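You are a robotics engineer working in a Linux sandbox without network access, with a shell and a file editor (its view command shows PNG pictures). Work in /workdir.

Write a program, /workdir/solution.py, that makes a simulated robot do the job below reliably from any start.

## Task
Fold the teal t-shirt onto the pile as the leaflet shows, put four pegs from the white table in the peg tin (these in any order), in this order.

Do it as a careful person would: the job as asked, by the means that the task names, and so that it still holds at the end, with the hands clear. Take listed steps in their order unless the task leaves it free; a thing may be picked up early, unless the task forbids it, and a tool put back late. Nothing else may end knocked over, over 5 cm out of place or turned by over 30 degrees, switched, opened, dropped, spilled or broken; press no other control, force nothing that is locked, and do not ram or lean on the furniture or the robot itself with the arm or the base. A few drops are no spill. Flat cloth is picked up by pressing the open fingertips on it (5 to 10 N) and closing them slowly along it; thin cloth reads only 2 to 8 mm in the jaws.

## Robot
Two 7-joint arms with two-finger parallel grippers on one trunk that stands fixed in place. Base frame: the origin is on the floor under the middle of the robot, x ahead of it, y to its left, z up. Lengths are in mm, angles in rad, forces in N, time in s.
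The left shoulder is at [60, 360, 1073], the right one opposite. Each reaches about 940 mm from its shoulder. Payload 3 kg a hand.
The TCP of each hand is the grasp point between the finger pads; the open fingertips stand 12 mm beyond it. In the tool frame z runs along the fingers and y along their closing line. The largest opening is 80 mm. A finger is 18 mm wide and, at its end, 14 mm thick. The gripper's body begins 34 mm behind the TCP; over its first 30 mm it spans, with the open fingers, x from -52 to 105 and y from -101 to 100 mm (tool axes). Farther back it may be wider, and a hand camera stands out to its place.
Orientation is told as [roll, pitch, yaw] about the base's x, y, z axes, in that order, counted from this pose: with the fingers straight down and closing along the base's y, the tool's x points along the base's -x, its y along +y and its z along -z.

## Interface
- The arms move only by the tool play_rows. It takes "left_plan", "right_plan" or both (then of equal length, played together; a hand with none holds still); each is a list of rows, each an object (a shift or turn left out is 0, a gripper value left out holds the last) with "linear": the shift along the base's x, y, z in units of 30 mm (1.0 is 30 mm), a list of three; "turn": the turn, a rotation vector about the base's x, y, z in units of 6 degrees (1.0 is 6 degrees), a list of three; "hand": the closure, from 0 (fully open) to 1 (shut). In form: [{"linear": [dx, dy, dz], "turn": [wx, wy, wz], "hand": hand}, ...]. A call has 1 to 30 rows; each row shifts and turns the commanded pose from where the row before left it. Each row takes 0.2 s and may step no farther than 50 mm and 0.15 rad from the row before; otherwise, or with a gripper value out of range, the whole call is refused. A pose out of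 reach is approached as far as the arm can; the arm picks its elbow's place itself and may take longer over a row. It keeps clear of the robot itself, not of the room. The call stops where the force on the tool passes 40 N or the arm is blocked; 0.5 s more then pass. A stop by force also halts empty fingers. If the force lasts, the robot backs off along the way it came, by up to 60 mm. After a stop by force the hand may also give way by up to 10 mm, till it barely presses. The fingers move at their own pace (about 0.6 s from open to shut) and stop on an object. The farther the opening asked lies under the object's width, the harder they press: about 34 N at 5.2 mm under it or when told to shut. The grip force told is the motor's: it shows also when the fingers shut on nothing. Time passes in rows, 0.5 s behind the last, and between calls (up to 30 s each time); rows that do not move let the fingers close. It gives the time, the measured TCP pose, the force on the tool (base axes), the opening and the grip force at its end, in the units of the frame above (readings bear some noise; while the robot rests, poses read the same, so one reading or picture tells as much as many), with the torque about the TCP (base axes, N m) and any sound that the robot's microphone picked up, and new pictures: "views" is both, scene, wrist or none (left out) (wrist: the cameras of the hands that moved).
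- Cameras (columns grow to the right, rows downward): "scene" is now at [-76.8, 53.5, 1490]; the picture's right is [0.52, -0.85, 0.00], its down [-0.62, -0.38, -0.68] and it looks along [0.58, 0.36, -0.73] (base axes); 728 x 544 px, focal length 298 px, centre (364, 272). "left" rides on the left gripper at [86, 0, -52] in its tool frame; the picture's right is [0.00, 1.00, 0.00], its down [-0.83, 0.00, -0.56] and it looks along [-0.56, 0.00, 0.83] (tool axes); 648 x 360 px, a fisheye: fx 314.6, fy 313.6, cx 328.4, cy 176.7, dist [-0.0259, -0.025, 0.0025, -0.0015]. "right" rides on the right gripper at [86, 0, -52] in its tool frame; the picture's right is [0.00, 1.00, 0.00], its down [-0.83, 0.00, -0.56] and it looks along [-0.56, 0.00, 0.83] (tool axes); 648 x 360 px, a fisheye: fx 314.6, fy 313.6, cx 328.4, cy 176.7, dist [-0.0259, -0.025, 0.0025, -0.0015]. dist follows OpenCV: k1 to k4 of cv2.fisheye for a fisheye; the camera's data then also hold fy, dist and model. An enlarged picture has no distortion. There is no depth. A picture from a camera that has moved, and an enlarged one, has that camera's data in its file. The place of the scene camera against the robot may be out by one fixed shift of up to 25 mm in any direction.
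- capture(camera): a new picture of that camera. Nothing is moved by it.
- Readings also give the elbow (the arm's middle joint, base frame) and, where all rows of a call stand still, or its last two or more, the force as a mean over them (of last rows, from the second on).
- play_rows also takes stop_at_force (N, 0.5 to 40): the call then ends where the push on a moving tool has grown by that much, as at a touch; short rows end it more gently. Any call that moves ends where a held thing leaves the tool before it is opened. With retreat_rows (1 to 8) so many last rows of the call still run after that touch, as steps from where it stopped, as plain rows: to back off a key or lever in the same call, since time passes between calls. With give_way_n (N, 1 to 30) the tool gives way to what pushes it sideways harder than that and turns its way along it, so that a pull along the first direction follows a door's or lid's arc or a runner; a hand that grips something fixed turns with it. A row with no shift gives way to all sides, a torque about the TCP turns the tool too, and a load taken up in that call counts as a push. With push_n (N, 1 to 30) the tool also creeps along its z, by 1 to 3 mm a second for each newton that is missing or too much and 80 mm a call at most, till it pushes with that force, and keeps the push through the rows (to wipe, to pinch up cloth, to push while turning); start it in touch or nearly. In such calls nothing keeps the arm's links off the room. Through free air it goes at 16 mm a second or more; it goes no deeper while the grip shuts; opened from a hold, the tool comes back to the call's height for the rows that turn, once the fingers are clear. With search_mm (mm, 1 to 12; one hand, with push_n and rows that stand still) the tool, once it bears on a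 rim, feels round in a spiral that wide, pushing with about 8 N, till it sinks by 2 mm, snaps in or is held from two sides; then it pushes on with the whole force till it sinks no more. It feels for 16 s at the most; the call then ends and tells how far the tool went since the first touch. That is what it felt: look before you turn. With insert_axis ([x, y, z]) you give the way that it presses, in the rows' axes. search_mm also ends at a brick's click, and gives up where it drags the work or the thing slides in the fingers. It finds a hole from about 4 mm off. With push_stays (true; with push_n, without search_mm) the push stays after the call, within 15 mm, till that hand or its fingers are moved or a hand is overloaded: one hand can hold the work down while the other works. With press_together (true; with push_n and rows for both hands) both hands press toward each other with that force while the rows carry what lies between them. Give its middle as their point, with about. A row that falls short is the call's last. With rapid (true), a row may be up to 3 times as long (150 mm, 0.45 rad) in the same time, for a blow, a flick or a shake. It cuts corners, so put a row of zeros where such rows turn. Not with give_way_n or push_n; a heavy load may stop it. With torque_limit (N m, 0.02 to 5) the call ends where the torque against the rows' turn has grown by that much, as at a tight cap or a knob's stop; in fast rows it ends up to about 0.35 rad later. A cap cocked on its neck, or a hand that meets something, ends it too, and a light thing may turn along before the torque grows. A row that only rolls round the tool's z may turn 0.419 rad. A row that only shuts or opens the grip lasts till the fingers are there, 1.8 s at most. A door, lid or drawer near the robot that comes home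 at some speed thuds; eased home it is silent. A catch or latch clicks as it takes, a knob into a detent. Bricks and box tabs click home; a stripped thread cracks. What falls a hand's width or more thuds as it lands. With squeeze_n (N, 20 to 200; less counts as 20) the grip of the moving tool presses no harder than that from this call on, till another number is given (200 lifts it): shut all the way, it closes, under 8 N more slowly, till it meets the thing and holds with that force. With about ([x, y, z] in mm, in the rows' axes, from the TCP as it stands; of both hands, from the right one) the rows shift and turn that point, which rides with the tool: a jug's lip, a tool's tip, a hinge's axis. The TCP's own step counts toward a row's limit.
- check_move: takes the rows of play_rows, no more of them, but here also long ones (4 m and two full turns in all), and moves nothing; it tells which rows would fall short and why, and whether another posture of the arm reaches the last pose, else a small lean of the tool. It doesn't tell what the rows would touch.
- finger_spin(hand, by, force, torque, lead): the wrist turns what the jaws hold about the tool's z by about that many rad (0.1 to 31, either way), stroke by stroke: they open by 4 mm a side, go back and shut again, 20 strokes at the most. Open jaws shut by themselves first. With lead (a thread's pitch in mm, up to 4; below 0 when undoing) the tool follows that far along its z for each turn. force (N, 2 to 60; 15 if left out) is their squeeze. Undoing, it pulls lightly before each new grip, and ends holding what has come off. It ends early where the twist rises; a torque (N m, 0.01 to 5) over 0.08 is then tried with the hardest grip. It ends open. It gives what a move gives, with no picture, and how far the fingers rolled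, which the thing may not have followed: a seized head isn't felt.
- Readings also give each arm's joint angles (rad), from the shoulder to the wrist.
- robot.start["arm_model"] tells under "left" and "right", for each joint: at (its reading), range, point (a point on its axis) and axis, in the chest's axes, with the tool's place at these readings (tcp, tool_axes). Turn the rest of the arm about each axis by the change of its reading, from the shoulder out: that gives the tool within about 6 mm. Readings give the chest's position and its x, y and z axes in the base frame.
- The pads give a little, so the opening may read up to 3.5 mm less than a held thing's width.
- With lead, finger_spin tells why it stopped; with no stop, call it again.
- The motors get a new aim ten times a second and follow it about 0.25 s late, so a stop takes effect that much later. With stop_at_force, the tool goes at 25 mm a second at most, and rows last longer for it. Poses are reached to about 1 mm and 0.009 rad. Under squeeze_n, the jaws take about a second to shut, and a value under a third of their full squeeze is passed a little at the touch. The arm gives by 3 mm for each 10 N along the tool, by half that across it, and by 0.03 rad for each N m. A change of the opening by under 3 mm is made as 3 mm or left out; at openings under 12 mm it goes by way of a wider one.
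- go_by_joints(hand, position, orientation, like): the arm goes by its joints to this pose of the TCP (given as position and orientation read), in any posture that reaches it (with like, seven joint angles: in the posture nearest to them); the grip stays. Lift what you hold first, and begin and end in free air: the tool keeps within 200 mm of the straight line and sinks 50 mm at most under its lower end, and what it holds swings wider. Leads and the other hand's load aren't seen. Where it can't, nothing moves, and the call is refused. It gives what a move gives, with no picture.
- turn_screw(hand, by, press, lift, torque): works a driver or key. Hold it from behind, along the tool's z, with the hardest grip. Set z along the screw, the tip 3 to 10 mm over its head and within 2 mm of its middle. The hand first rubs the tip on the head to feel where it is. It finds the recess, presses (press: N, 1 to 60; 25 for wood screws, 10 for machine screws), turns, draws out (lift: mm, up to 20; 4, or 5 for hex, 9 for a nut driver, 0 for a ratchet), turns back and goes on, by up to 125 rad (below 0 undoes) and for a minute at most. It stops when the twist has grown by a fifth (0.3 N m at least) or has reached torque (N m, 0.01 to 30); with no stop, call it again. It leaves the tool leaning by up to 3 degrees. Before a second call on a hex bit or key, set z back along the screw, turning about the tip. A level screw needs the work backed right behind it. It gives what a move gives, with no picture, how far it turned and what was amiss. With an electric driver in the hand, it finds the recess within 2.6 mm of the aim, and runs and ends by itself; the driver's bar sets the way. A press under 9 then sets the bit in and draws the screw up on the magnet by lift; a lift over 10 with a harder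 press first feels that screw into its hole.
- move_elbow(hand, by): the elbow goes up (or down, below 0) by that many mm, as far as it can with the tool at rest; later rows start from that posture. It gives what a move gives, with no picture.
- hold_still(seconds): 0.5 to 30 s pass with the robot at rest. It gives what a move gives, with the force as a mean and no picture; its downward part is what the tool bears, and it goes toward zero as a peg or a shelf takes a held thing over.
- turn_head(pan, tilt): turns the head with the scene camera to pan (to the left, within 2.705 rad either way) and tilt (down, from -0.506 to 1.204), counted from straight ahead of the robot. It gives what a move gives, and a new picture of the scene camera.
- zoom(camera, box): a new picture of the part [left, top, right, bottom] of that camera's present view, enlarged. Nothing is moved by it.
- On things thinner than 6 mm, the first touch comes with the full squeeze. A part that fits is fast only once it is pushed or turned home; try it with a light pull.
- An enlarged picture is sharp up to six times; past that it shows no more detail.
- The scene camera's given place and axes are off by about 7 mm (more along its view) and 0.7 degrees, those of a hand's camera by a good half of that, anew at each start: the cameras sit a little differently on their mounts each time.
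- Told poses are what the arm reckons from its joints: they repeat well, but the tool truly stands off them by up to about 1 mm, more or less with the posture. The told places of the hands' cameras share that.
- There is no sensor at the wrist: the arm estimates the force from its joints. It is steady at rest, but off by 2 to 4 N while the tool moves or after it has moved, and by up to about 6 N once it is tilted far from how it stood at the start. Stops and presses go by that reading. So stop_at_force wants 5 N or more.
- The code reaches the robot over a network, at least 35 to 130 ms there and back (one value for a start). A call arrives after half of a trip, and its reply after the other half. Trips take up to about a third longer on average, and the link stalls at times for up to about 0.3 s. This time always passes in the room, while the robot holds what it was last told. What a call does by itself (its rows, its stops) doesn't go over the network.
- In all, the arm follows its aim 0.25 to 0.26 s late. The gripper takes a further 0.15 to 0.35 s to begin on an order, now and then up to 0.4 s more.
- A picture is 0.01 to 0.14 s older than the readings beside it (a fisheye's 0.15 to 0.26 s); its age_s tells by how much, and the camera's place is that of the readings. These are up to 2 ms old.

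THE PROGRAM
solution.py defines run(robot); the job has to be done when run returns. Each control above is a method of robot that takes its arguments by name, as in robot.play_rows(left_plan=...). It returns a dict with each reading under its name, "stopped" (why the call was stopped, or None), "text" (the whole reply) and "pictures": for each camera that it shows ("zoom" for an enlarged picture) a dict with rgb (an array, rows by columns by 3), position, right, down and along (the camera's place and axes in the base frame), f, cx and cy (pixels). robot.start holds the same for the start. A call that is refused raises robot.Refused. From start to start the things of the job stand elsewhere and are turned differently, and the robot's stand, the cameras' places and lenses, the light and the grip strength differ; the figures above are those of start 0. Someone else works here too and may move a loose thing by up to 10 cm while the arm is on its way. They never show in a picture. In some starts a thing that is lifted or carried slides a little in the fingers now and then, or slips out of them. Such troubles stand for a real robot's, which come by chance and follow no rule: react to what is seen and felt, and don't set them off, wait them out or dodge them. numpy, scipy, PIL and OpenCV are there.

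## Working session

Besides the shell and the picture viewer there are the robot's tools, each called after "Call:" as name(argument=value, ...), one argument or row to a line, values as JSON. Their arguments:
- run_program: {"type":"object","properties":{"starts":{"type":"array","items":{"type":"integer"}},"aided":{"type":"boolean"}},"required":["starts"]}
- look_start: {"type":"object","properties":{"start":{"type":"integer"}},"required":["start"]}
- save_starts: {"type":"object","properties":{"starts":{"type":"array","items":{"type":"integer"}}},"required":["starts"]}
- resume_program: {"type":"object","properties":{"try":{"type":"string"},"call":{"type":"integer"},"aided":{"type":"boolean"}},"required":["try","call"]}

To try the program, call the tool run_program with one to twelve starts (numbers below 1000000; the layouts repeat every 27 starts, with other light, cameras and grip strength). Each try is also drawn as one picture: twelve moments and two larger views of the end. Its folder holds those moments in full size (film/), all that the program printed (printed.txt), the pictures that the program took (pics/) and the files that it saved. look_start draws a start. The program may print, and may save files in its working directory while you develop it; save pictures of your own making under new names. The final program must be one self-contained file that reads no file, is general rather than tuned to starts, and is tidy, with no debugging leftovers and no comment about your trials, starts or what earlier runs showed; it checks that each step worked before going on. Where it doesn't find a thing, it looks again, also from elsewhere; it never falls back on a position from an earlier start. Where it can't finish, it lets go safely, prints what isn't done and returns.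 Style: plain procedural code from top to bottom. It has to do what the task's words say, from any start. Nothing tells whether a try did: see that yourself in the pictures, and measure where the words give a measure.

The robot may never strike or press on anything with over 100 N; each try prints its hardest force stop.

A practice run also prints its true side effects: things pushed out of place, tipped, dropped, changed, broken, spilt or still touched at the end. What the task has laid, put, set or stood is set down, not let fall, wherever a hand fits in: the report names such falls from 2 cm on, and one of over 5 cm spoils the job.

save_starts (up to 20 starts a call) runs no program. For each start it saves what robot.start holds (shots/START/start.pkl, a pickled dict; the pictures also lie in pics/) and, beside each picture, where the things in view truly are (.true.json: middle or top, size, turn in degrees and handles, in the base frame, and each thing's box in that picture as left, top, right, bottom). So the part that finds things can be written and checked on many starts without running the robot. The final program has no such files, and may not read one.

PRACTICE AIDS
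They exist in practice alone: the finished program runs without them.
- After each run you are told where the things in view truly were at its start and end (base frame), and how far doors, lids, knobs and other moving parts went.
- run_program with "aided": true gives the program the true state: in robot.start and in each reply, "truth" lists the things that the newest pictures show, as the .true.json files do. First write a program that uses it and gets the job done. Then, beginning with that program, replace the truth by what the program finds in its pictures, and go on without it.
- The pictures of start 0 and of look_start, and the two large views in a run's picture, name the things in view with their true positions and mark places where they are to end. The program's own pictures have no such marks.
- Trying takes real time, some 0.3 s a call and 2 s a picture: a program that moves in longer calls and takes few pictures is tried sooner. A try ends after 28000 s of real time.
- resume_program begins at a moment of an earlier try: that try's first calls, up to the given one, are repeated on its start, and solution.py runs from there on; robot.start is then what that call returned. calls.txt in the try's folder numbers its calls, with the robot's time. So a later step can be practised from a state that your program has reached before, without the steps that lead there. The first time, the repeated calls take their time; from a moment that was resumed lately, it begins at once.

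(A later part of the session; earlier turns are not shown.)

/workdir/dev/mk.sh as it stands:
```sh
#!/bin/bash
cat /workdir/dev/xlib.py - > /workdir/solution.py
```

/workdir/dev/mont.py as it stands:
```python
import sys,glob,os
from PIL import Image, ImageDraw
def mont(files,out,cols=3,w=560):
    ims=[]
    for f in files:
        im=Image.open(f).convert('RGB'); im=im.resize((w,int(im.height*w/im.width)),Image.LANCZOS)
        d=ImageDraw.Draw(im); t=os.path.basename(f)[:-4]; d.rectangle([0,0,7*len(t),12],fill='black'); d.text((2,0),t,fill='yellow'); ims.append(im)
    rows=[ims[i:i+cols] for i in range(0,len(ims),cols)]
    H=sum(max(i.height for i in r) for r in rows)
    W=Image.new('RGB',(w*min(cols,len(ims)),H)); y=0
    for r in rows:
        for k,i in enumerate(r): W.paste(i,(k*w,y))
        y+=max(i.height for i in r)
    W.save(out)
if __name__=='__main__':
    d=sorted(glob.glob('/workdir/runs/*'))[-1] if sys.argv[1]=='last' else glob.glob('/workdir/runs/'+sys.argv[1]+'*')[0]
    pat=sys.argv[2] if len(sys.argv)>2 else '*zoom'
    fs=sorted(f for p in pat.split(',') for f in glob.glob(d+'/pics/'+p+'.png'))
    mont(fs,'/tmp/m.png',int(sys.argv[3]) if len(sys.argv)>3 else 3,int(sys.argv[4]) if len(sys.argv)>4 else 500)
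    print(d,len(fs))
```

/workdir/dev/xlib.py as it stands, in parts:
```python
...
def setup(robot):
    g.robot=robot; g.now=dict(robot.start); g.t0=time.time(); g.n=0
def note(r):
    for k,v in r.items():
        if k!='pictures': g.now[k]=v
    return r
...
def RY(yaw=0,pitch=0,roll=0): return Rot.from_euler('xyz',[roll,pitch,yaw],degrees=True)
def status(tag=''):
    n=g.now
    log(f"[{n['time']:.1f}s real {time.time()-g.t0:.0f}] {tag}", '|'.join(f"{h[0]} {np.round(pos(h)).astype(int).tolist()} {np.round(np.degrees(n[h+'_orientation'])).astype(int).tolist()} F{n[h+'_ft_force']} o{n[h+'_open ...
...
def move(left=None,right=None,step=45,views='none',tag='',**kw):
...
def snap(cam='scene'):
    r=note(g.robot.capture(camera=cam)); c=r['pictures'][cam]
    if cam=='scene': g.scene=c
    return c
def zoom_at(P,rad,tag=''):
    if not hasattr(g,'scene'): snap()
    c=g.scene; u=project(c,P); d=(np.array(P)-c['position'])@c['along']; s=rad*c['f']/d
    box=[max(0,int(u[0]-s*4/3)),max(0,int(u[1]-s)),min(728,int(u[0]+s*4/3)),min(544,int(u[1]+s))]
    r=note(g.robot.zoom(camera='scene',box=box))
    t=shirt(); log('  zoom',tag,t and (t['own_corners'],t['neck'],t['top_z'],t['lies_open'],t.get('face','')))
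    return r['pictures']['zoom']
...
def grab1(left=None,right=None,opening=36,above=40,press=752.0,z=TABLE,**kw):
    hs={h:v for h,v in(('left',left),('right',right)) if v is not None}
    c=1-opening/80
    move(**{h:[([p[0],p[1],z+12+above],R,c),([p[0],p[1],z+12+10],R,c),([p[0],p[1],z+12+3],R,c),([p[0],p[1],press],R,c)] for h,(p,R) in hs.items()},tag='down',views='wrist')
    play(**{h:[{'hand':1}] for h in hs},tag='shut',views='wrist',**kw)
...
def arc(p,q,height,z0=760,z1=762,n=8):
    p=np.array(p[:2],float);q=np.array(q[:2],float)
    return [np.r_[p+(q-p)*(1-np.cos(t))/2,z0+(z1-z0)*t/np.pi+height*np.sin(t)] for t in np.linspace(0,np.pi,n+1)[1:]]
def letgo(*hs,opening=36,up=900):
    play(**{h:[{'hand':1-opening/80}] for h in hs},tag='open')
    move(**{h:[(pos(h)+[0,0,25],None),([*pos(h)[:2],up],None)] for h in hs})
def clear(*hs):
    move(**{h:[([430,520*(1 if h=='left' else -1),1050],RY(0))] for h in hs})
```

View /tmp/m.png

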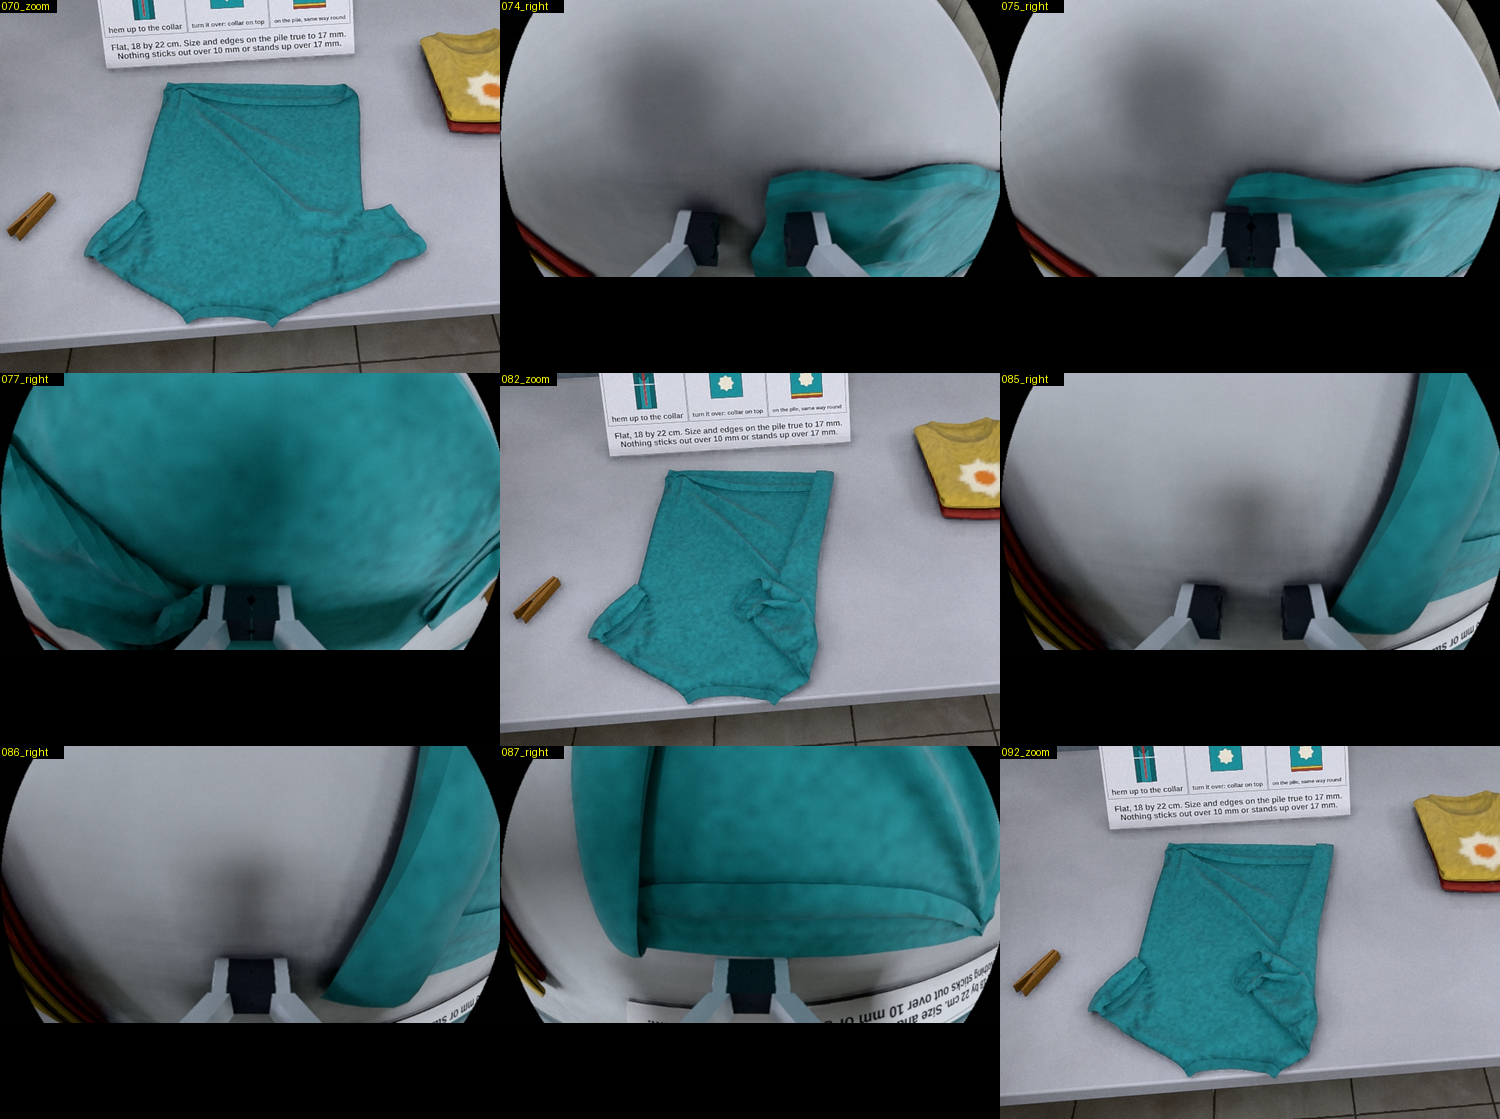

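```bash
cd /workdir/dev; cat ../runs/007_start14/calls.txt | head -24 | tr '\n' ';'; ./mk.sh <<'EOF'
def run(robot):
    setup(robot); note(robot.hold_still(seconds=0.5)); status()
    d=345
    way=[(740,1120),(760,1075),(690,1000),(520,830),(430,790),(415,775)]
    move(left=[([x,30+d/2,z],None) for x,z in way],right=[([x,30-d/2,z],None) for x,z in way],step=25,views='wrist')
    snap(); zoom_at([560,50,740],300)
    letgo('left','right'); clear('left','right')
    zoom_at([560,50,740],300)
EOF
```

```text
1 2.3 s play_rows;2 3.5 s play_rows;3 12.2 s play_rows;4 13.4 s play_rows;5 14.5 s play_rows;6 14.6 s capture;7 14.6 s zoom;8 16.6 s play_rows;9 16.6 s capture;10 17.9 s play_rows;11 26.3 s play_rows;12 27.9 s play_rows;13 28.0 s capture;14 31.1 s play_rows;15 31.2 s zoom;16 32.8 s play_rows;17 34.3 s play_rows;18 34.3 s zoom;19 38.9 s play_rows;20 41.1 s play_rows;21 43.6 s go_by_joints;22 46.5 s go_by_joints;23 46.5 s zoom;
```

Call:
resume_program(
  try="007_start14",
  call=18,
  aided=true,
)

```text
start 14: the program ran to its end; ended at 48 s after 9 calls; force stops 0; side effects: none; picture: runs/014_start14/film.png
truly, at the start (base frame, mm): teal t-shirt middle [686.0, 42.0, 763.0], its own corners (two of the hem, then the upper outer ends) [[656.0, 38.0, 751.0], [647.0, 19.0, 741.0], [730.0, -12.0, 741.0], [598.0, 98.0, 741.0]], the middle of its top edge [736.0, 80.0, 742.0], 23% lying open; peg middle [483.0, -610.0, 748.0], turned -93.0 degrees; peg tin inside top [880.0, 602.0, 744.0], turned -88.0 degrees; peg middle [561.0, 358.0, 748.0], turned 149.0 degrees; peg middle [585.0, -426.0, 748.0], turned -21.0 degrees; peg middle [634.0, 528.0, 748.0], turned -64.0 degrees; folded yellow t-shirt middle [776.0, -316.0, 771.0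], turned -89.0 degrees; folded red t-shirt middle [775.0, -324.0, 750.0], turned -91.0 degrees; leaflet middle [932.0, 94.0, 873.0], turned -92.0 degrees
truly, at the end (base frame, mm): teal t-shirt middle [472.0, 30.0, 750.0], its own corners (two of the hem, then the upper outer ends) [[563.0, 229.0, 742.0], [652.0, -57.0, 752.0], [420.0, -162.0, 746.0], [465.0, 167.0, 755.0]], the middle of its top edge [541.0, 17.0, 746.0], 53% lying open; peg middle [483.0, -610.0, 748.0], turned -93.0 degrees; peg tin inside top [880.0, 602.0, 744.0], turned -88.0 degrees; peg middle [561.0, 358.0, 748.0], turned 149.0 degrees; peg middle [585.0, -426.0, 748.0], turned -21.0 degrees; peg middle [634.0, 528.0, 748.0], turned -64.0 degrees
```

```bash
cd /workdir/dev; cat ../runs/014_start14/log.txt | cut -c1-300;  python3 mont.py last '*zoom,*right,*left' 3 500
```

```text
[35.4s real 4]  l [539, 229, 1151] [0, 0, 0] F[-1.6, -4.8, 1.6] o8.0 g5.2|r [540, -128, 1150] [0, 0, 1] F[0.1, 5.5, 1.7] o3.6 g23.7 
[42.7s real 38]  l [415, 204, 776] [0, 0, 0] F[0.5, -3.4, 2.2] o7.6 g4.3|r [415, -143, 775] [0, 0, 0] F[1.7, 4.2, 2.1] o3.6 g24.3 
  zoom  ([[575.0, 233.0, 742.0], [649.0, -55.0, 753.0], [421.0, -162.0, 745.0], [409.0, 206.0, 757.0]], [538.0, 28.0, 746.0], 782.0, 0.49, '')
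[44.1s real 46] open l [415, 204, 774] [0, 0, 0] F[-0.1, -0.9, 0.8] o35.5 g0.1|r [415, -144, 775] [0, 0, 0] F[1.2, 1.9, 1.1] o35.5 g0.1 
[45.5s real 50]  l [415, 205, 900] [0, 0, 0] F[-0.1, -0.9, -0.4] o35.5 g0.1|r [415, -145, 900] [0, 0, 0] F[-0.9, 1.4, 1.5] o35.5 g0.1 
[47.8s real 51]  l [431, 520, 1050] [0, 0, 0] F[-0.9, -1.3, -0.5] o35.5 g0.1|r [430, -520, 1050] [0, 0, 0] F[-0.5, 4.3, 1.1] o35.5 g0.1 
  zoom  ([[563.0, 229.0, 742.0], [652.0, -57.0, 752.0], [420.0, -162.0, 746.0], [465.0, 167.0, 755.0]], [541.0, 17.0, 746.0], 783.0, 0.53, '')
/workdir/runs/014_start14 5
```

View /tmp/m.png

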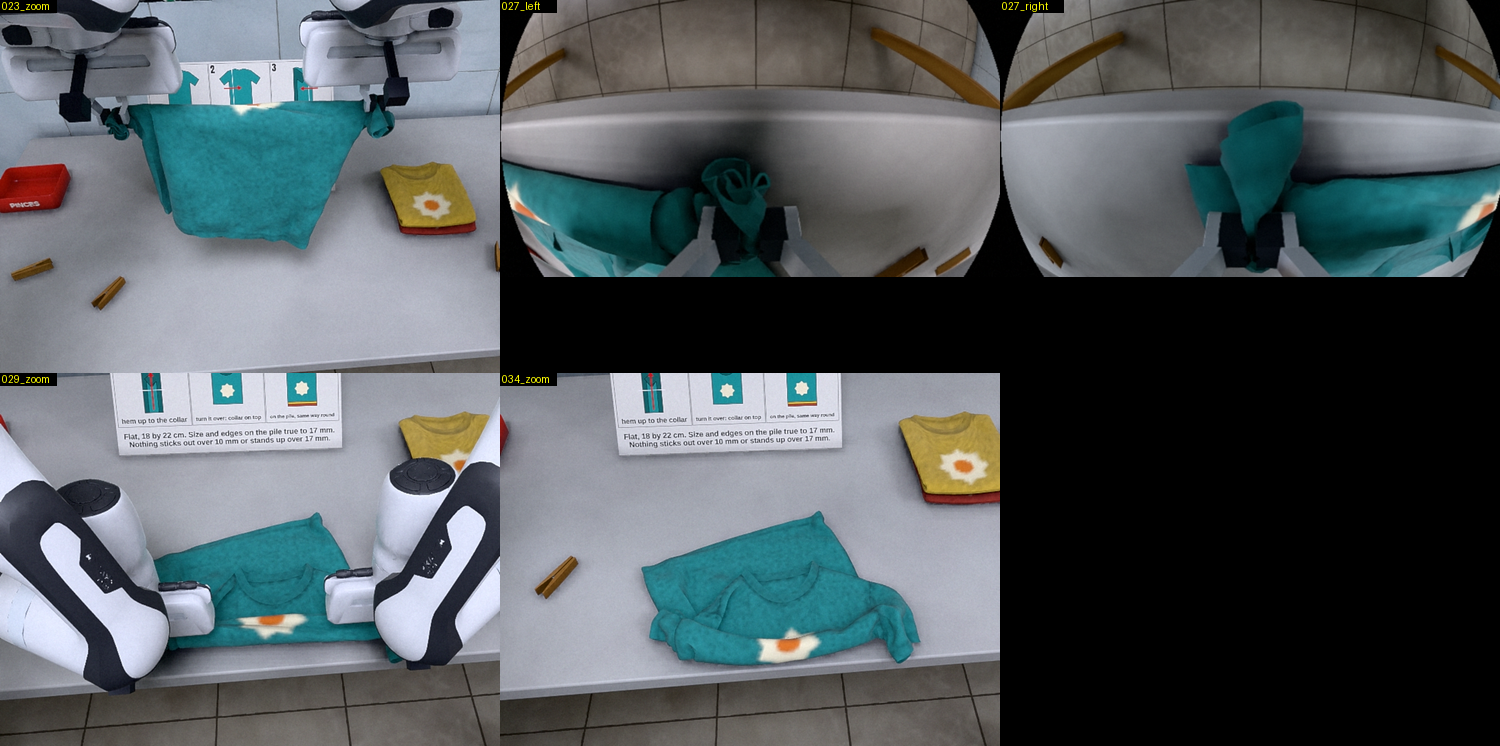

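```bash
cd /workdir/dev; cat ../runs/008_start14/calls.txt | tail -13 | tr '\n' ';'; ./mk.sh <<'EOF'
def run(robot):
    setup(robot); note(robot.hold_still(seconds=0.5)); status(); snap()
    d=298
    def go(way,step=25,**k): move(left=[([x,30+d/2,z],None) for x,z in way],right=[([x,30-d/2,z],None) for x,z in way],step=step,**k)
    go([(330,1200),(325,1050)],views='wrist'); snap(); zoom_at([330,30,800],300)
    go([(380,1000),(520,930)],views='wrist'); zoom_at([380,30,740],260)
    go([(620,880)]); zoom_at([420,30,740],260)
    go([(760,800),(770,780)]); zoom_at([520,30,740],260)
    letgo('left','right'); clear('left','right')
    zoom_at([560,50,740],300)
EOF
```

```text
23 46.5 s zoom;24 49.7 s play_rows;25 51.4 s play_rows;26 53.8 s play_rows;27 54.7 s play_rows;28 58.3 s play_rows;29 58.3 s capture;30 58.4 s zoom;31 63.7 s play_rows;32 65.7 s play_rows;33 68.3 s go_by_joints;34 71.3 s go_by_joints;35 71.3 s zoom;
```

Call:
resume_program(
  try="008_start14",
  call=29,
  aided=true,
)

```text
start 14: the program ran to its end; ended at 78 s after 15 calls; force stops 0; side effects: none; picture: runs/015_start14/film.png
truly, at the start (base frame, mm): teal t-shirt middle [686.0, 42.0, 763.0], its own corners (two of the hem, then the upper outer ends) [[656.0, 38.0, 751.0], [647.0, 19.0, 741.0], [730.0, -12.0, 741.0], [598.0, 98.0, 741.0]], the middle of its top edge [736.0, 80.0, 742.0], 23% lying open; peg middle [483.0, -610.0, 748.0], turned -93.0 degrees; peg tin inside top [880.0, 602.0, 744.0], turned -88.0 degrees; peg middle [561.0, 358.0, 748.0], turned 149.0 degrees; peg middle [585.0, -426.0, 748.0], turned -21.0 degrees; peg middle [634.0, 528.0, 748.0], turned -64.0 degrees; folded yellow t-shirt middle [776.0, -316.0, 771.0], turned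 -89.0 degrees; folded red t-shirt middle [775.0, -324.0, 750.0], turned -91.0 degrees; leaflet middle [932.0, 94.0, 873.0], turned -92.0 degrees
truly, at the end (base frame, mm): teal t-shirt middle [582.0, 36.0, 744.0], its own corners (two of the hem, then the upper outer ends) [[761.0, 182.0, 766.0], [772.0, -117.0, 756.0], [472.0, -120.0, 755.0], [470.0, 264.0, 751.0]], the middle of its top edge [385.0, 25.0, 742.0], 88% lying open; peg middle [483.0, -610.0, 748.0], turned -93.0 degrees; peg tin inside top [880.0, 602.0, 744.0], turned -88.0 degrees; peg middle [561.0, 358.0, 748.0], turned 149.0 degrees; peg middle [585.0, -426.0, 748.0], turned -21.0 degrees; peg middle [634.0, 528.0, 748.0], turned -64.0 degrees
```

```bash
cd /workdir/dev; cat ../runs/015_start14/log.txt | cut -c1-300;  python3 mont.py last '*zoom,*left' 3 500
```

```text
[59.4s real 3]  l [561, 197, 1200] [0, 0, 0] F[-0.5, -0.3, 0.4] o3.0 g19.8|r [561, -98, 1200] [0, 0, 90] F[-0.3, 1.5, 1.8] o3.6 g23.9 
[63.4s real 20]  l [324, 180, 1050] [0, 0, 0] F[-1.3, -0.2, 1.5] o3.0 g19.8|r [324, -119, 1050] [0, 0, 90] F[-0.7, 1.2, 3.3] o3.6 g23.9 
  zoom  ([[312.0, 181.0, 1036.0], [319.0, -130.0, 1026.0], [313.0, -134.0, 711.0], [309.0, 204.0, 700.0]], [306.0, 15.0, 634.0], 1049.0, 0.12, '')
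[66.1s real 34]  l [520, 179, 930] [0, 0, 0] F[-0.6, -1.8, 0.1] o3.0 g20.4|r [520, -119, 930] [0, 0, 90] F[-0.7, 1.7, 0.9] o3.6 g23.8 
  zoom  ([[508.0, 180.0, 916.0], [513.0, -130.0, 907.0], [347.0, -143.0, 649.0], [351.0, 223.0, 639.0]], [358.0, 20.0, 571.0], 929.0, 0.39, '')
[67.7s real 41]  l [620, 179, 880] [0, 0, 0] F[-1.3, -1.8, -0.3] o3.0 g20.0|r [620, -119, 881] [0, 0, 90] F[1.1, 1.5, 2.4] o3.6 g23.8 
  zoom  ([[607.0, 180.0, 865.0], [613.0, -130.0, 857.0], [346.0, -116.0, 722.0], [359.0, 250.0, 708.0]], [366.0, 23.0, 635.0], 879.0, 0.62, '')
[70.7s real 52]  l [770, 179, 781] [0, 0, 0] F[-1.3, -1.8, 1.5] o3.0 g19.7|r [769, -119, 779] [0, 0, 90] F[1.1, 0.7, 1.7] o3.6 g23.5 
  zoom  ([[757.0, 180.0, 767.0], [762.0, -130.0, 756.0], [471.0, -120.0, 755.0], [470.0, 264.0, 751.0]], [385.0, 25.0, 742.0], 778.0, 0.87, '')
[72.6s real 59] open l [770, 179, 780] [0, 0, 0] F[-1.0, -0.6, 1.9] o36.1 g0.1|r [770, -119, 779] [0, 0, 90] F[-0.5, -0.2, 1.7] o35.7 g0.1 
[74.0s real 61]  l [770, 179, 899] [0, 0, 0] F[-0.4, 0.1, 0.4] o36.1 g0.1|r [770, -119, 900] [0, 0, 90] F[-0.1, 1.7, 0.9] o35.7 g0.1 
[77.9s real 63]  l [431, 519, 1051] [0, 0, 0] F[-1.3, -2.4, -1.7] o36.1 g0.1|r [430, -519, 1050] [0, 0, 0] F[-0.4, 0.7, 1.3] o35.7 g0.0 
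  zoom  ([[761.0, 182.0, 766.0], [772.0, -117.0, 756.0], [472.0, -120.0, 755.0], [470.0, 264.0, 751.0]], [385.0, 25.0, 742.0], 772.0, 0.88, '')
/workdir/runs/015_start14 7
```

View /tmp/m.png

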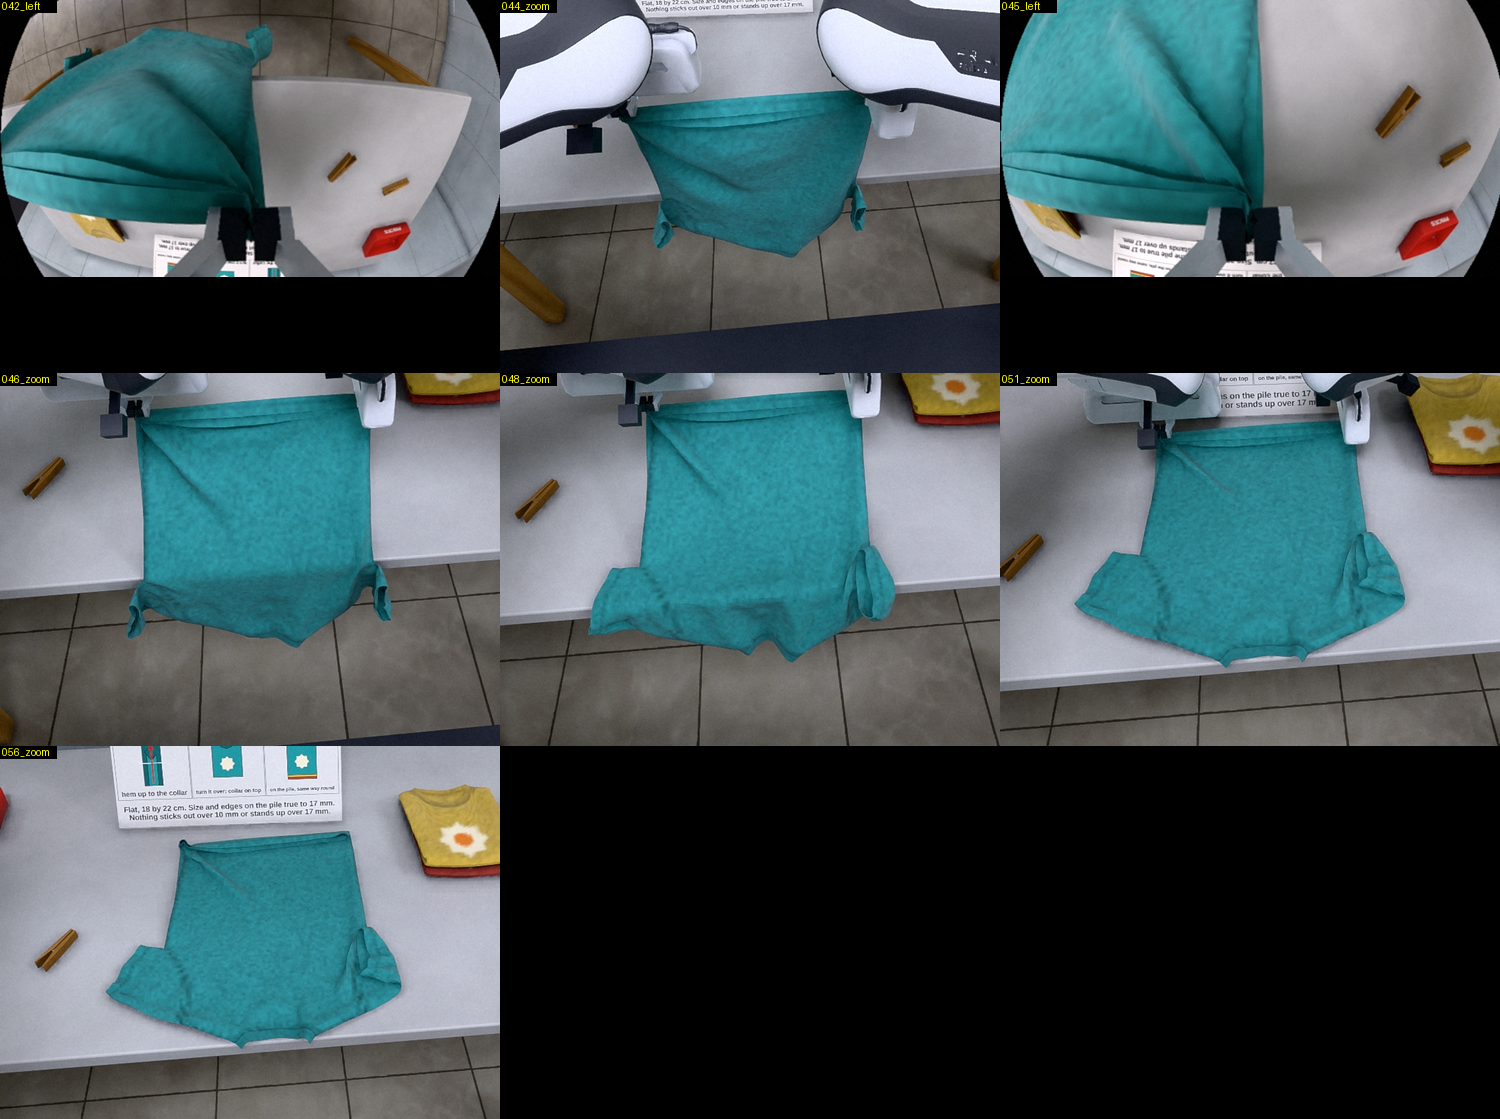

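```bash
cd /workdir/dev; python3 view.py '015_start14/pics/056_zoom' 340 830 -250 320 743 0.6; tail -2 ../runs/015_start14/calls.txt
```

```text
43 77.9 s play_rows
44 77.9 s zoom
```

View /tmp/t.png

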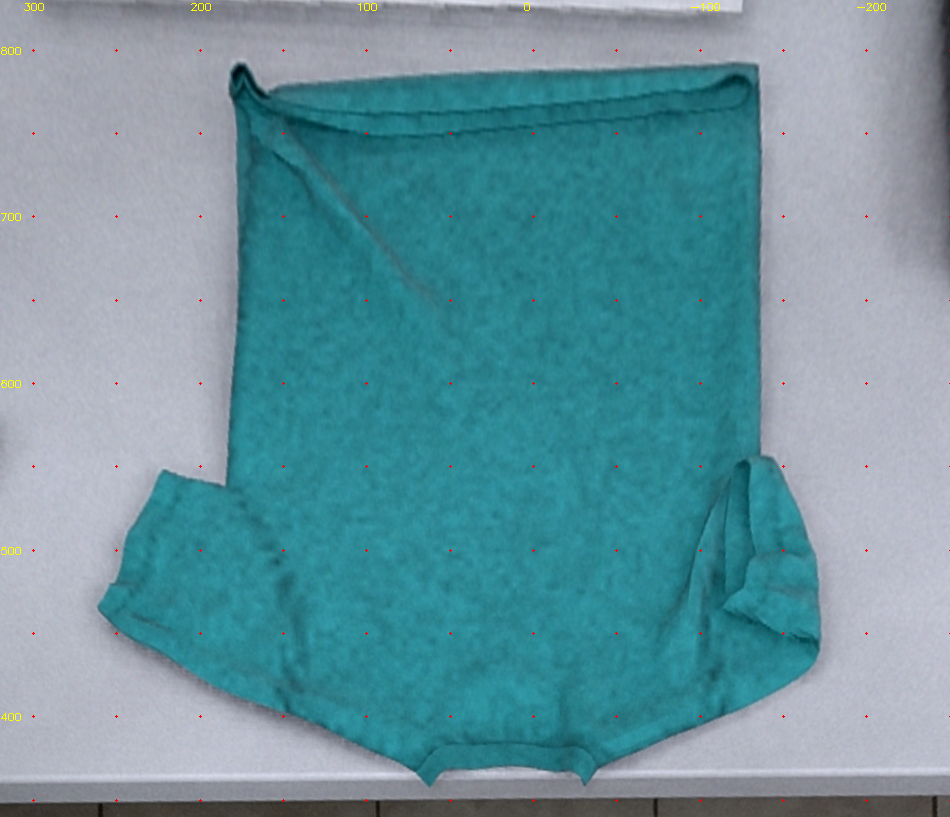

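```bash
cd /workdir/dev; ./mk.sh <<'EOF'
def run(robot):
    setup(robot); note(robot.hold_still(seconds=0.5)); status(); snap()
    R=RY(90)
    move(right=[([490,-60,900],R,0.5),([490,-60,775],R,0.5),([490,-60,758],R,0.5)])
    move(right=[([485,-240,758],R)],step=15,views='wrist')
    move(right=[([485,-240,900],R)]); clear('right')
    zoom_at([560,50,740],300)
    R=RY(0,-20)
    f=lambda x,z: dict(left=[([x,135,z],R,0.3)],right=[([x,-95,z],R,0.3)])
    move(**f(700,900)); move(**f(700,775)); move(**f(705,760)); move(**f(810,760),step=15,views='wrist'); move(**f(780,900))
    clear('left','right')
    zoom_at([560,50,740],300)
EOF
```

```text
(no output)
```

Call:
resume_program(
  try="015_start14",
  call=44,
  aided=true,
)

```text
start 14: the program ran to its end; ended at 103 s after 14 calls; force stops 0; side effects: none; picture: runs/016_start14/film.png
truly, at the start (base frame, mm): teal t-shirt middle [686.0, 42.0, 763.0], its own corners (two of the hem, then the upper outer ends) [[656.0, 38.0, 751.0], [647.0, 19.0, 741.0], [730.0, -12.0, 741.0], [598.0, 98.0, 741.0]], the middle of its top edge [736.0, 80.0, 742.0], 23% lying open; peg middle [483.0, -610.0, 748.0], turned -93.0 degrees; peg tin inside top [880.0, 602.0, 744.0], turned -88.0 degrees; peg middle [561.0, 358.0, 748.0], turned 149.0 degrees; peg middle [585.0, -426.0, 748.0], turned -21.0 degrees; peg middle [634.0, 528.0, 748.0], turned -64.0 degrees; folded yellow t-shirt middle [776.0, -316.0, 771.0], turned -89.0 degrees; folded red t-shirt middle [775.0, -324.0, 750.0], turned -91.0 degrees; leaflet middle [932.0, 94.0, 873.0], turned -92.0 degrees
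truly, at the end (base frame, mm): teal t-shirt middle [600.0, 30.0, 743.0], its own corners (two of the hem, then the upper outer ends) [[825.0, 179.0, 751.0], [831.0, -121.0, 750.0], [500.0, -202.0, 748.0], [487.0, 261.0, 751.0]], the middle of its top edge [400.0, 21.0, 742.0], 98% lying open; peg middle [483.0, -610.0, 748.0], turned -93.0 degrees; peg tin inside top [880.0, 602.0, 744.0], turned -88.0 degrees; peg middle [561.0, 358.0, 748.0], turned 149.0 degrees; peg middle [585.0, -426.0, 748.0], turned -21.0 degrees; peg middle [634.0, 528.0, 748.0], turned -64.0 degrees
```

```bash
cd /workdir/dev; cat ../runs/016_start14/log.txt | cut -c1-250; ls ../runs/016_start14/pics/*zoom.png; python3 view.py '016_start14/pics/06*_zoom,016_start14/pics/07*_zoom' 340 830 -280 320 743 1.0
```

```text
[79.0s real 1]  l [431, 519, 1051] [0, 0, 0] F[-1.2, -2.5, -1.7] o36.1 g0.0|r [430, -519, 1050] [0, 0, 0] F[-0.4, 0.7, 1.3] o35.7 g0.0 
[83.6s real 7]  l [431, 519, 1051] [0, 0, 0] F[-2.5, -0.8, -0.3] o36.1 g0.2|r [490, -60, 757] [0, 0, 90] F[-0.7, 0.0, 2.1] o39.7 g0.2 
[86.7s real 20]  l [431, 519, 1051] [0, 0, 0] F[-2.3, -0.7, -0.2] o36.1 g0.0|r [484, -241, 759] [0, 0, 90] F[1.0, 1.6, 2.7] o39.7 g0.1 
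[88.0s real 21]  l [431, 519, 1051] [0, 0, 0] F[-2.2, -1.8, -0.4] o36.1 g0.1|r [485, -239, 900] [0, 0, 90] F[-0.3, 0.3, 0.6] o39.7 g0.1 
[91.0s real 23]  l [431, 519, 1051] [0, 0, 0] F[-2.5, -1.2, -0.3] o36.1 g0.1|r [430, -521, 1050] [0, 0, 0] F[-1.7, 1.9, 2.1] o39.7 g0.0 
  zoom  ([[760.0, 182.0, 766.0], [772.0, -119.0, 756.0], [491.0, -207.0, 748.0], [472.0, 263.0, 751.0]], [388.0, 19.0, 742.0], 772.0, 0.93, '')
[94.1s real 26]  l [699, 135, 899] [0, -20, 0] F[-1.1, -0.1, 0.1] o56.0 g0.0|r [700, -94, 900] [0, -20, 0] F[-0.8, 0.1, 3.6] o55.7 g0.1 
[95.5s real 29]  l [700, 136, 775] [0, -20, 0] F[-1.1, 0.0, 0.0] o56.0 g0.0|r [700, -96, 776] [0, -20, 0] F[1.0, 0.5, 3.5] o55.7 g0.1 
[96.2s real 32]  l [705, 135, 761] [0, -20, 0] F[-2.6, -0.9, 0.7] o56.0 g0.1|r [704, -94, 760] [0, -20, 0] F[-0.7, 1.4, 3.5] o55.9 g0.1 
[98.3s real 43]  l [810, 136, 759] [0, -20, 0] F[-2.4, 0.1, 1.9] o56.0 g0.1|r [810, -96, 760] [0, -20, 0] F[-1.1, -0.1, 4.7] o55.9 g0.1 
[99.9s real 48]  l [779, 134, 901] [0, -20, 0] F[0.5, -0.8, 0.2] o56.0 g0.1|r [780, -95, 900] [0, -20, 0] F[-0.2, 2.6, 3.2] o55.7 g0.1 
[103.0s real 50]  l [430, 521, 1049] [0, 0, 0] F[-0.4, 0.2, -0.3] o56.0 g0.0|r [431, -519, 1050] [0, 0, 0] F[0.9, -0.4, 1.2] o55.7 g0.2 
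  zoom  ([[825.0, 179.0, 751.0], [831.0, -121.0, 750.0], [500.0, -202.0, 748.0], [487.0, 261.0, 751.0]], [400.0, 21.0, 742.0], 758.0, 0.98, '')
../runs/016_start14/pics/059_zoom.png
../runs/016_start14/pics/067_zoom.png
../runs/016_start14/pics/076_zoom.png
```

View /tmp/t.png

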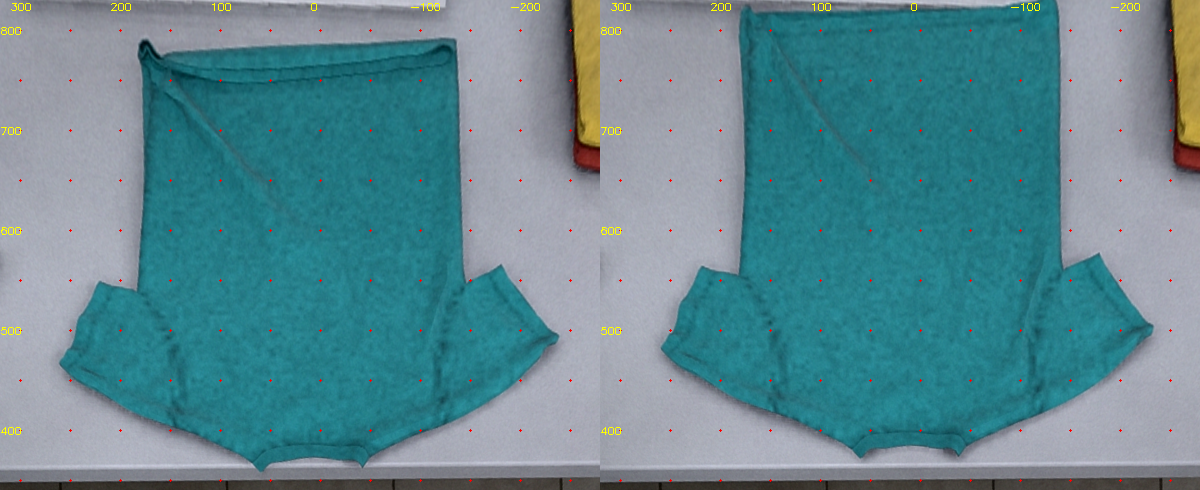

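```bash
cd /workdir/dev; tail -1 ../runs/016_start14/calls.txt; ./mk.sh <<'EOF'
def run(robot):
    setup(robot); note(robot.hold_still(seconds=0.5)); status(); snap()
    R=RY(0)
    f=lambda x,z: dict(left=[([x,140,z],R,0.6)],right=[([x,-105,z],R,0.6)])
    move(**f(480,900)); move(**f(480,775)); move(**f(480,753),step=10); move(**f(425,753),step=15); move(**f(425,900))
    clear('left','right')
    zoom_at([560,20,740],300)
    A=np.array([828-55-14,-138+8.]); B=A+[0,2*(68-8)]
    R=RY(0,-15)
    move(right=[([*A,900],R,0.7)])
    grab1(right=(A,R),opening=26,press=753.5)
    move(right=[(p,R) for p in arc(A,B,45,z1=775)],step=20,views='wrist')
    letgo('right',opening=26); clear('right')
    zoom_at([560,20,740],300)
    A=np.array([565-55-14,218-4.]); B=np.array([A[0],2*(20+90)-A[1]])
    R=RY(0)
    move(left=[([*A,900],R,0.7)])
    grab1(left=(A,R),opening=26)
    move(left=[(p,R) for p in arc(A,B,75,z1=785)],step=20,views='wrist')
    letgo('left',opening=26); clear('left')
    zoom_at([560,20,740],300)
EOF
```

```text
58 103.1 s zoom
```

Call:
resume_program(
  try="016_start14",
  call=58,
  aided=true,
)

```text
start 14: the program ran to its end; ended at 149 s after 25 calls; force stops 0; side effects: none; picture: runs/017_start14/film.png
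truly, at the start (base frame, mm): teal t-shirt middle [686.0, 42.0, 763.0], its own corners (two of the hem, then the upper outer ends) [[656.0, 38.0, 751.0], [647.0, 19.0, 741.0], [730.0, -12.0, 741.0], [598.0, 98.0, 741.0]], the middle of its top edge [736.0, 80.0, 742.0], 23% lying open; peg middle [483.0, -610.0, 748.0], turned -93.0 degrees; peg tin inside top [880.0, 602.0, 744.0], turned -88.0 degrees; peg middle [561.0, 358.0, 748.0], turned 149.0 degrees; peg middle [585.0, -426.0, 748.0], turned -21.0 degrees; peg middle [634.0, 528.0, 748.0], turned -64.0 degrees; folded yellow t-shirt middle [776.0, -316.0, 771.0], turned -89.0 degrees; folded red t-shirt middle [775.0, -324.0, 750.0], turned -91.0 degrees; leaflet middle [932.0, 94.0, 873.0], turned -92.0 degrees
truly, at the end (base frame, mm): teal t-shirt middle [547.0, -6.0, 746.0], its own corners (two of the hem, then the upper outer ends) [[727.0, 157.0, 749.0], [776.0, -134.0, 743.0], [446.0, -202.0, 748.0], [450.0, 45.0, 761.0]], the middle of its top edge [361.0, 28.0, 720.0], 72% lying open; peg middle [483.0, -610.0, 748.0], turned -93.0 degrees; peg tin inside top [880.0, 602.0, 744.0], turned -88.0 degrees; peg middle [561.0, 358.0, 748.0], turned 149.0 degrees; peg middle [585.0, -426.0, 748.0], turned -21.0 degrees; peg middle [634.0, 528.0, 748.0], turned -64.0 degrees
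```

```bash
cd /workdir/dev; grep -E 'zoom|shut|down|TEXT' ../runs/017_start14/log.txt | cut -c1-250; cat > z.sh <<'EOF'
#!/bin/bash
# z.sh N x0 x1 y0 y1 z scale : rectify last N zoom pictures of the last run
d=$(ls -d /workdir/runs/* | tail -1); n=$1; shift
l=$(ls $d/pics/*zoom.png | tail -$n | sed 's#/workdir/runs/##; s#.png##' | tr '\n' ',' | sed 's/,$//'); echo $l
cd /workdir/dev; python3 view.py $l $@
EOF
chmod +x z.sh; ./z.sh 3 300 830 -260 300 743 1.1
```

```text
  zoom  ([[771.0, 179.0, 751.0], [776.0, -122.0, 750.0], [448.0, -201.0, 748.0], [435.0, 263.0, 751.0]], [360.0, 21.0, 715.0], 757.0, 0.97, '')
[120.3s real 30] down l [430, 520, 1050] [0, 0, 0] F[-3.5, 0.5, 1.1] o32.1 g0.1|r [760, -130, 756] [1, -16, 0] F[1.1, 0.2, 7.8] o26.8 g0.0 
[121.6s real 35] shut l [430, 520, 1050] [0, 0, 0] F[-3.3, 0.7, 1.2] o32.1 g0.1|r [760, -128, 756] [0, -15, 0] F[-2.2, 2.2, 7.6] o0.0 g18.8 
  zoom  ([[778.0, 169.0, 751.0], [777.0, -137.0, 743.0], [446.0, -202.0, 748.0], [441.0, 260.0, 751.0]], [360.0, 22.0, 718.0], 757.0, 0.98, '')
[136.3s real 53] down l [498, 214, 755] [0, 0, -1] F[-3.7, -1.5, 13.1] o25.5 g1.3|r [431, -520, 1050] [0, 0, 0] F[0.4, 1.1, 2.1] o26.0 g0.1 
[137.8s real 59] shut l [498, 213, 755] [0, 0, 0] F[-2.4, -1.0, 10.5] o3.2 g23.6|r [431, -520, 1050] [0, 0, 0] F[0.4, 1.1, 2.1] o26.0 g0.0 
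  zoom  ([[727.0, 157.0, 749.0], [776.0, -134.0, 743.0], [446.0, -202.0, 748.0], [450.0, 45.0, 761.0]], [361.0, 28.0, 720.0], 775.0, 0.72, '')
017_start14/pics/089_zoom,017_start14/pics/099_zoom,017_start14/pics/109_zoom
```

View /tmp/t.png

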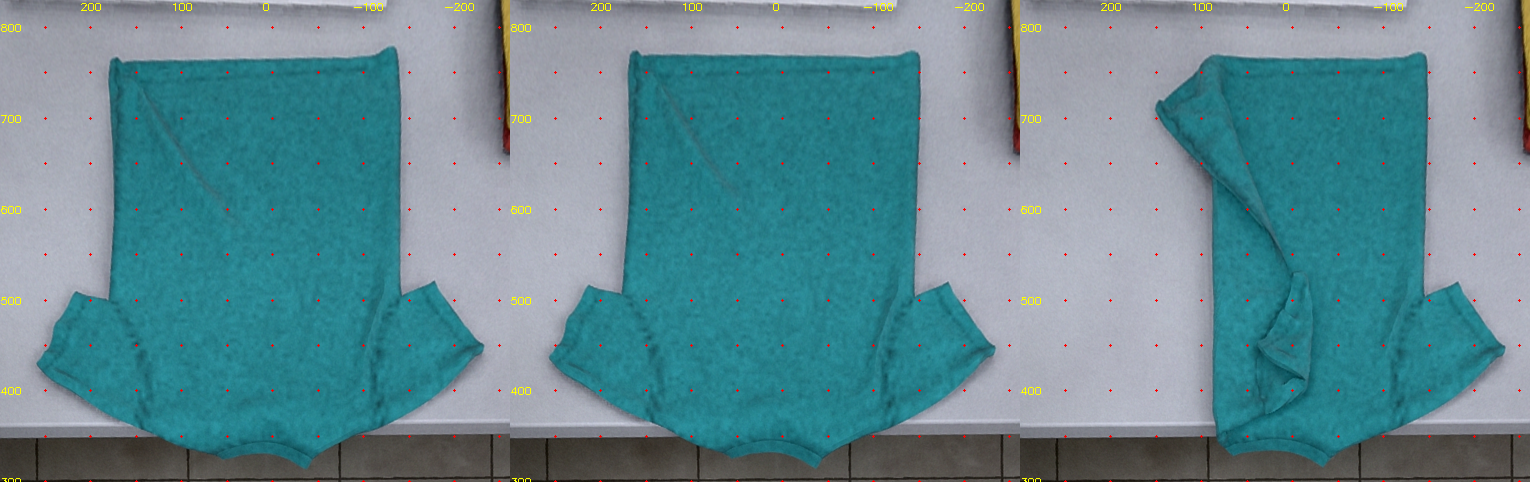

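```bash
cd /workdir/dev; grep -n zoom ../runs/017_start14/calls.txt | tail -3; ./mk.sh <<'EOF'
def run(robot):
    setup(robot); note(robot.hold_still(seconds=0.5)); status(); snap()
    A=np.array([772-16,-138+20.]); B=np.array([A[0],2*(20-90)-A[1]+10])
    R=RY(0)
    move(right=[([*A,900],R,0.7)])
    grab1(right=(A,R),opening=26,press=752)
    move(right=[(p,R) for p in arc(A,B,35,z1=772)],step=20,views='wrist')
    letgo('right',opening=26); clear('right')
    zoom_at([560,20,740],300)
    A=np.array([600,178-10.]); B=np.array([A[0],2*(20+90)-A[1]])
    R=RY(-90)
    move(left=[([*A,900],R,0.7)])
    grab1(left=(A,R),opening=26)
    move(left=[(p,RY(-90,0,0)) for p in arc(A,B,40,z1=775)],step=20,views='wrist')
    letgo('left',opening=26); clear('left')
    zoom_at([560,20,740],300)
EOF
```

```text
67:67 115.5 s zoom
75:75 130.9 s zoom
83:83 148.8 s zoom
```

Call:
resume_program(
  try="017_start14",
  call=67,
  aided=true,
)

```text
start 14: the program ran to its end; ended at 148 s after 18 calls; force stops 0; side effects: none; picture: runs/018_start14/film.png
truly, at the start (base frame, mm): teal t-shirt middle [686.0, 42.0, 763.0], its own corners (two of the hem, then the upper outer ends) [[656.0, 38.0, 751.0], [647.0, 19.0, 741.0], [730.0, -12.0, 741.0], [598.0, 98.0, 741.0]], the middle of its top edge [736.0, 80.0, 742.0], 23% lying open; peg middle [483.0, -610.0, 748.0], turned -93.0 degrees; peg tin inside top [880.0, 602.0, 744.0], turned -88.0 degrees; peg middle [561.0, 358.0, 748.0], turned 149.0 degrees; peg middle [585.0, -426.0, 748.0], turned -21.0 degrees; peg middle [634.0, 528.0, 748.0], turned -64.0 degrees; folded yellow t-shirt middle [776.0, -316.0, 771.0], turned -89.0 degrees; folded red t-shirt middle [775.0, -324.0, 750.0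], turned -91.0 degrees; leaflet middle [932.0, 94.0, 873.0], turned -92.0 degrees
truly, at the end (base frame, mm): teal t-shirt middle [555.0, 23.0, 746.0], its own corners (two of the hem, then the upper outer ends) [[751.0, 98.0, 746.0], [764.0, 4.0, 762.0], [477.0, -189.0, 748.0], [513.0, 209.0, 750.0]], the middle of its top edge [359.0, 25.0, 725.0], 72% lying open; peg middle [483.0, -610.0, 748.0], turned -93.0 degrees; peg tin inside top [880.0, 602.0, 744.0], turned -88.0 degrees; peg middle [561.0, 358.0, 748.0], turned 149.0 degrees; peg middle [585.0, -426.0, 748.0], turned -21.0 degrees; peg middle [634.0, 528.0, 748.0], turned -64.0 degrees
```

```bash
cd /workdir/dev; grep -E 'zoom|shut|down|TEXT' ../runs/018_start14/log.txt | cut -c1-250; ./z.sh 2 300 830 -260 300 743 1.1
```

```text
[122.2s real 7] down l [430, 520, 1050] [0, 0, 0] F[-2.9, 0.9, 0.8] o32.1 g0.1|r [757, -118, 755] [1, -1, 0] F[-1.6, 0.9, 6.2] o26.6 g0.2 
[123.3s real 14] shut l [430, 520, 1050] [0, 0, 0] F[-2.8, 0.7, 0.9] o32.1 g0.1|r [756, -117, 755] [0, 0, 0] F[0.2, 0.8, 5.8] o2.5 g24.4 
  zoom  ([[775.0, 173.0, 751.0], [769.0, -6.0, 762.0], [478.0, -189.0, 748.0], [437.0, 261.0, 751.0]], [358.0, 20.0, 721.0], 768.0, 0.88, '')
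[138.4s real 50] down l [600, 168, 755] [0, 0, -90] F[-1.6, 0.7, 7.0] o25.6 g0.0|r [430, -520, 1050] [0, 0, 0] F[-0.7, 1.2, 0.2] o26.4 g0.0 
[139.6s real 56] shut l [600, 168, 755] [0, 0, -90] F[-1.9, 0.0, 7.2] o2.1 g23.7|r [430, -520, 1050] [0, 0, 0] F[-0.9, 2.0, 0.7] o26.4 g0.1 
  zoom  ([[751.0, 98.0, 746.0], [764.0, 4.0, 762.0], [477.0, -189.0, 748.0], [513.0, 209.0, 750.0]], [359.0, 25.0, 725.0], 768.0, 0.72, '')
018_start14/pics/104_zoom,018_start14/pics/113_zoom
```

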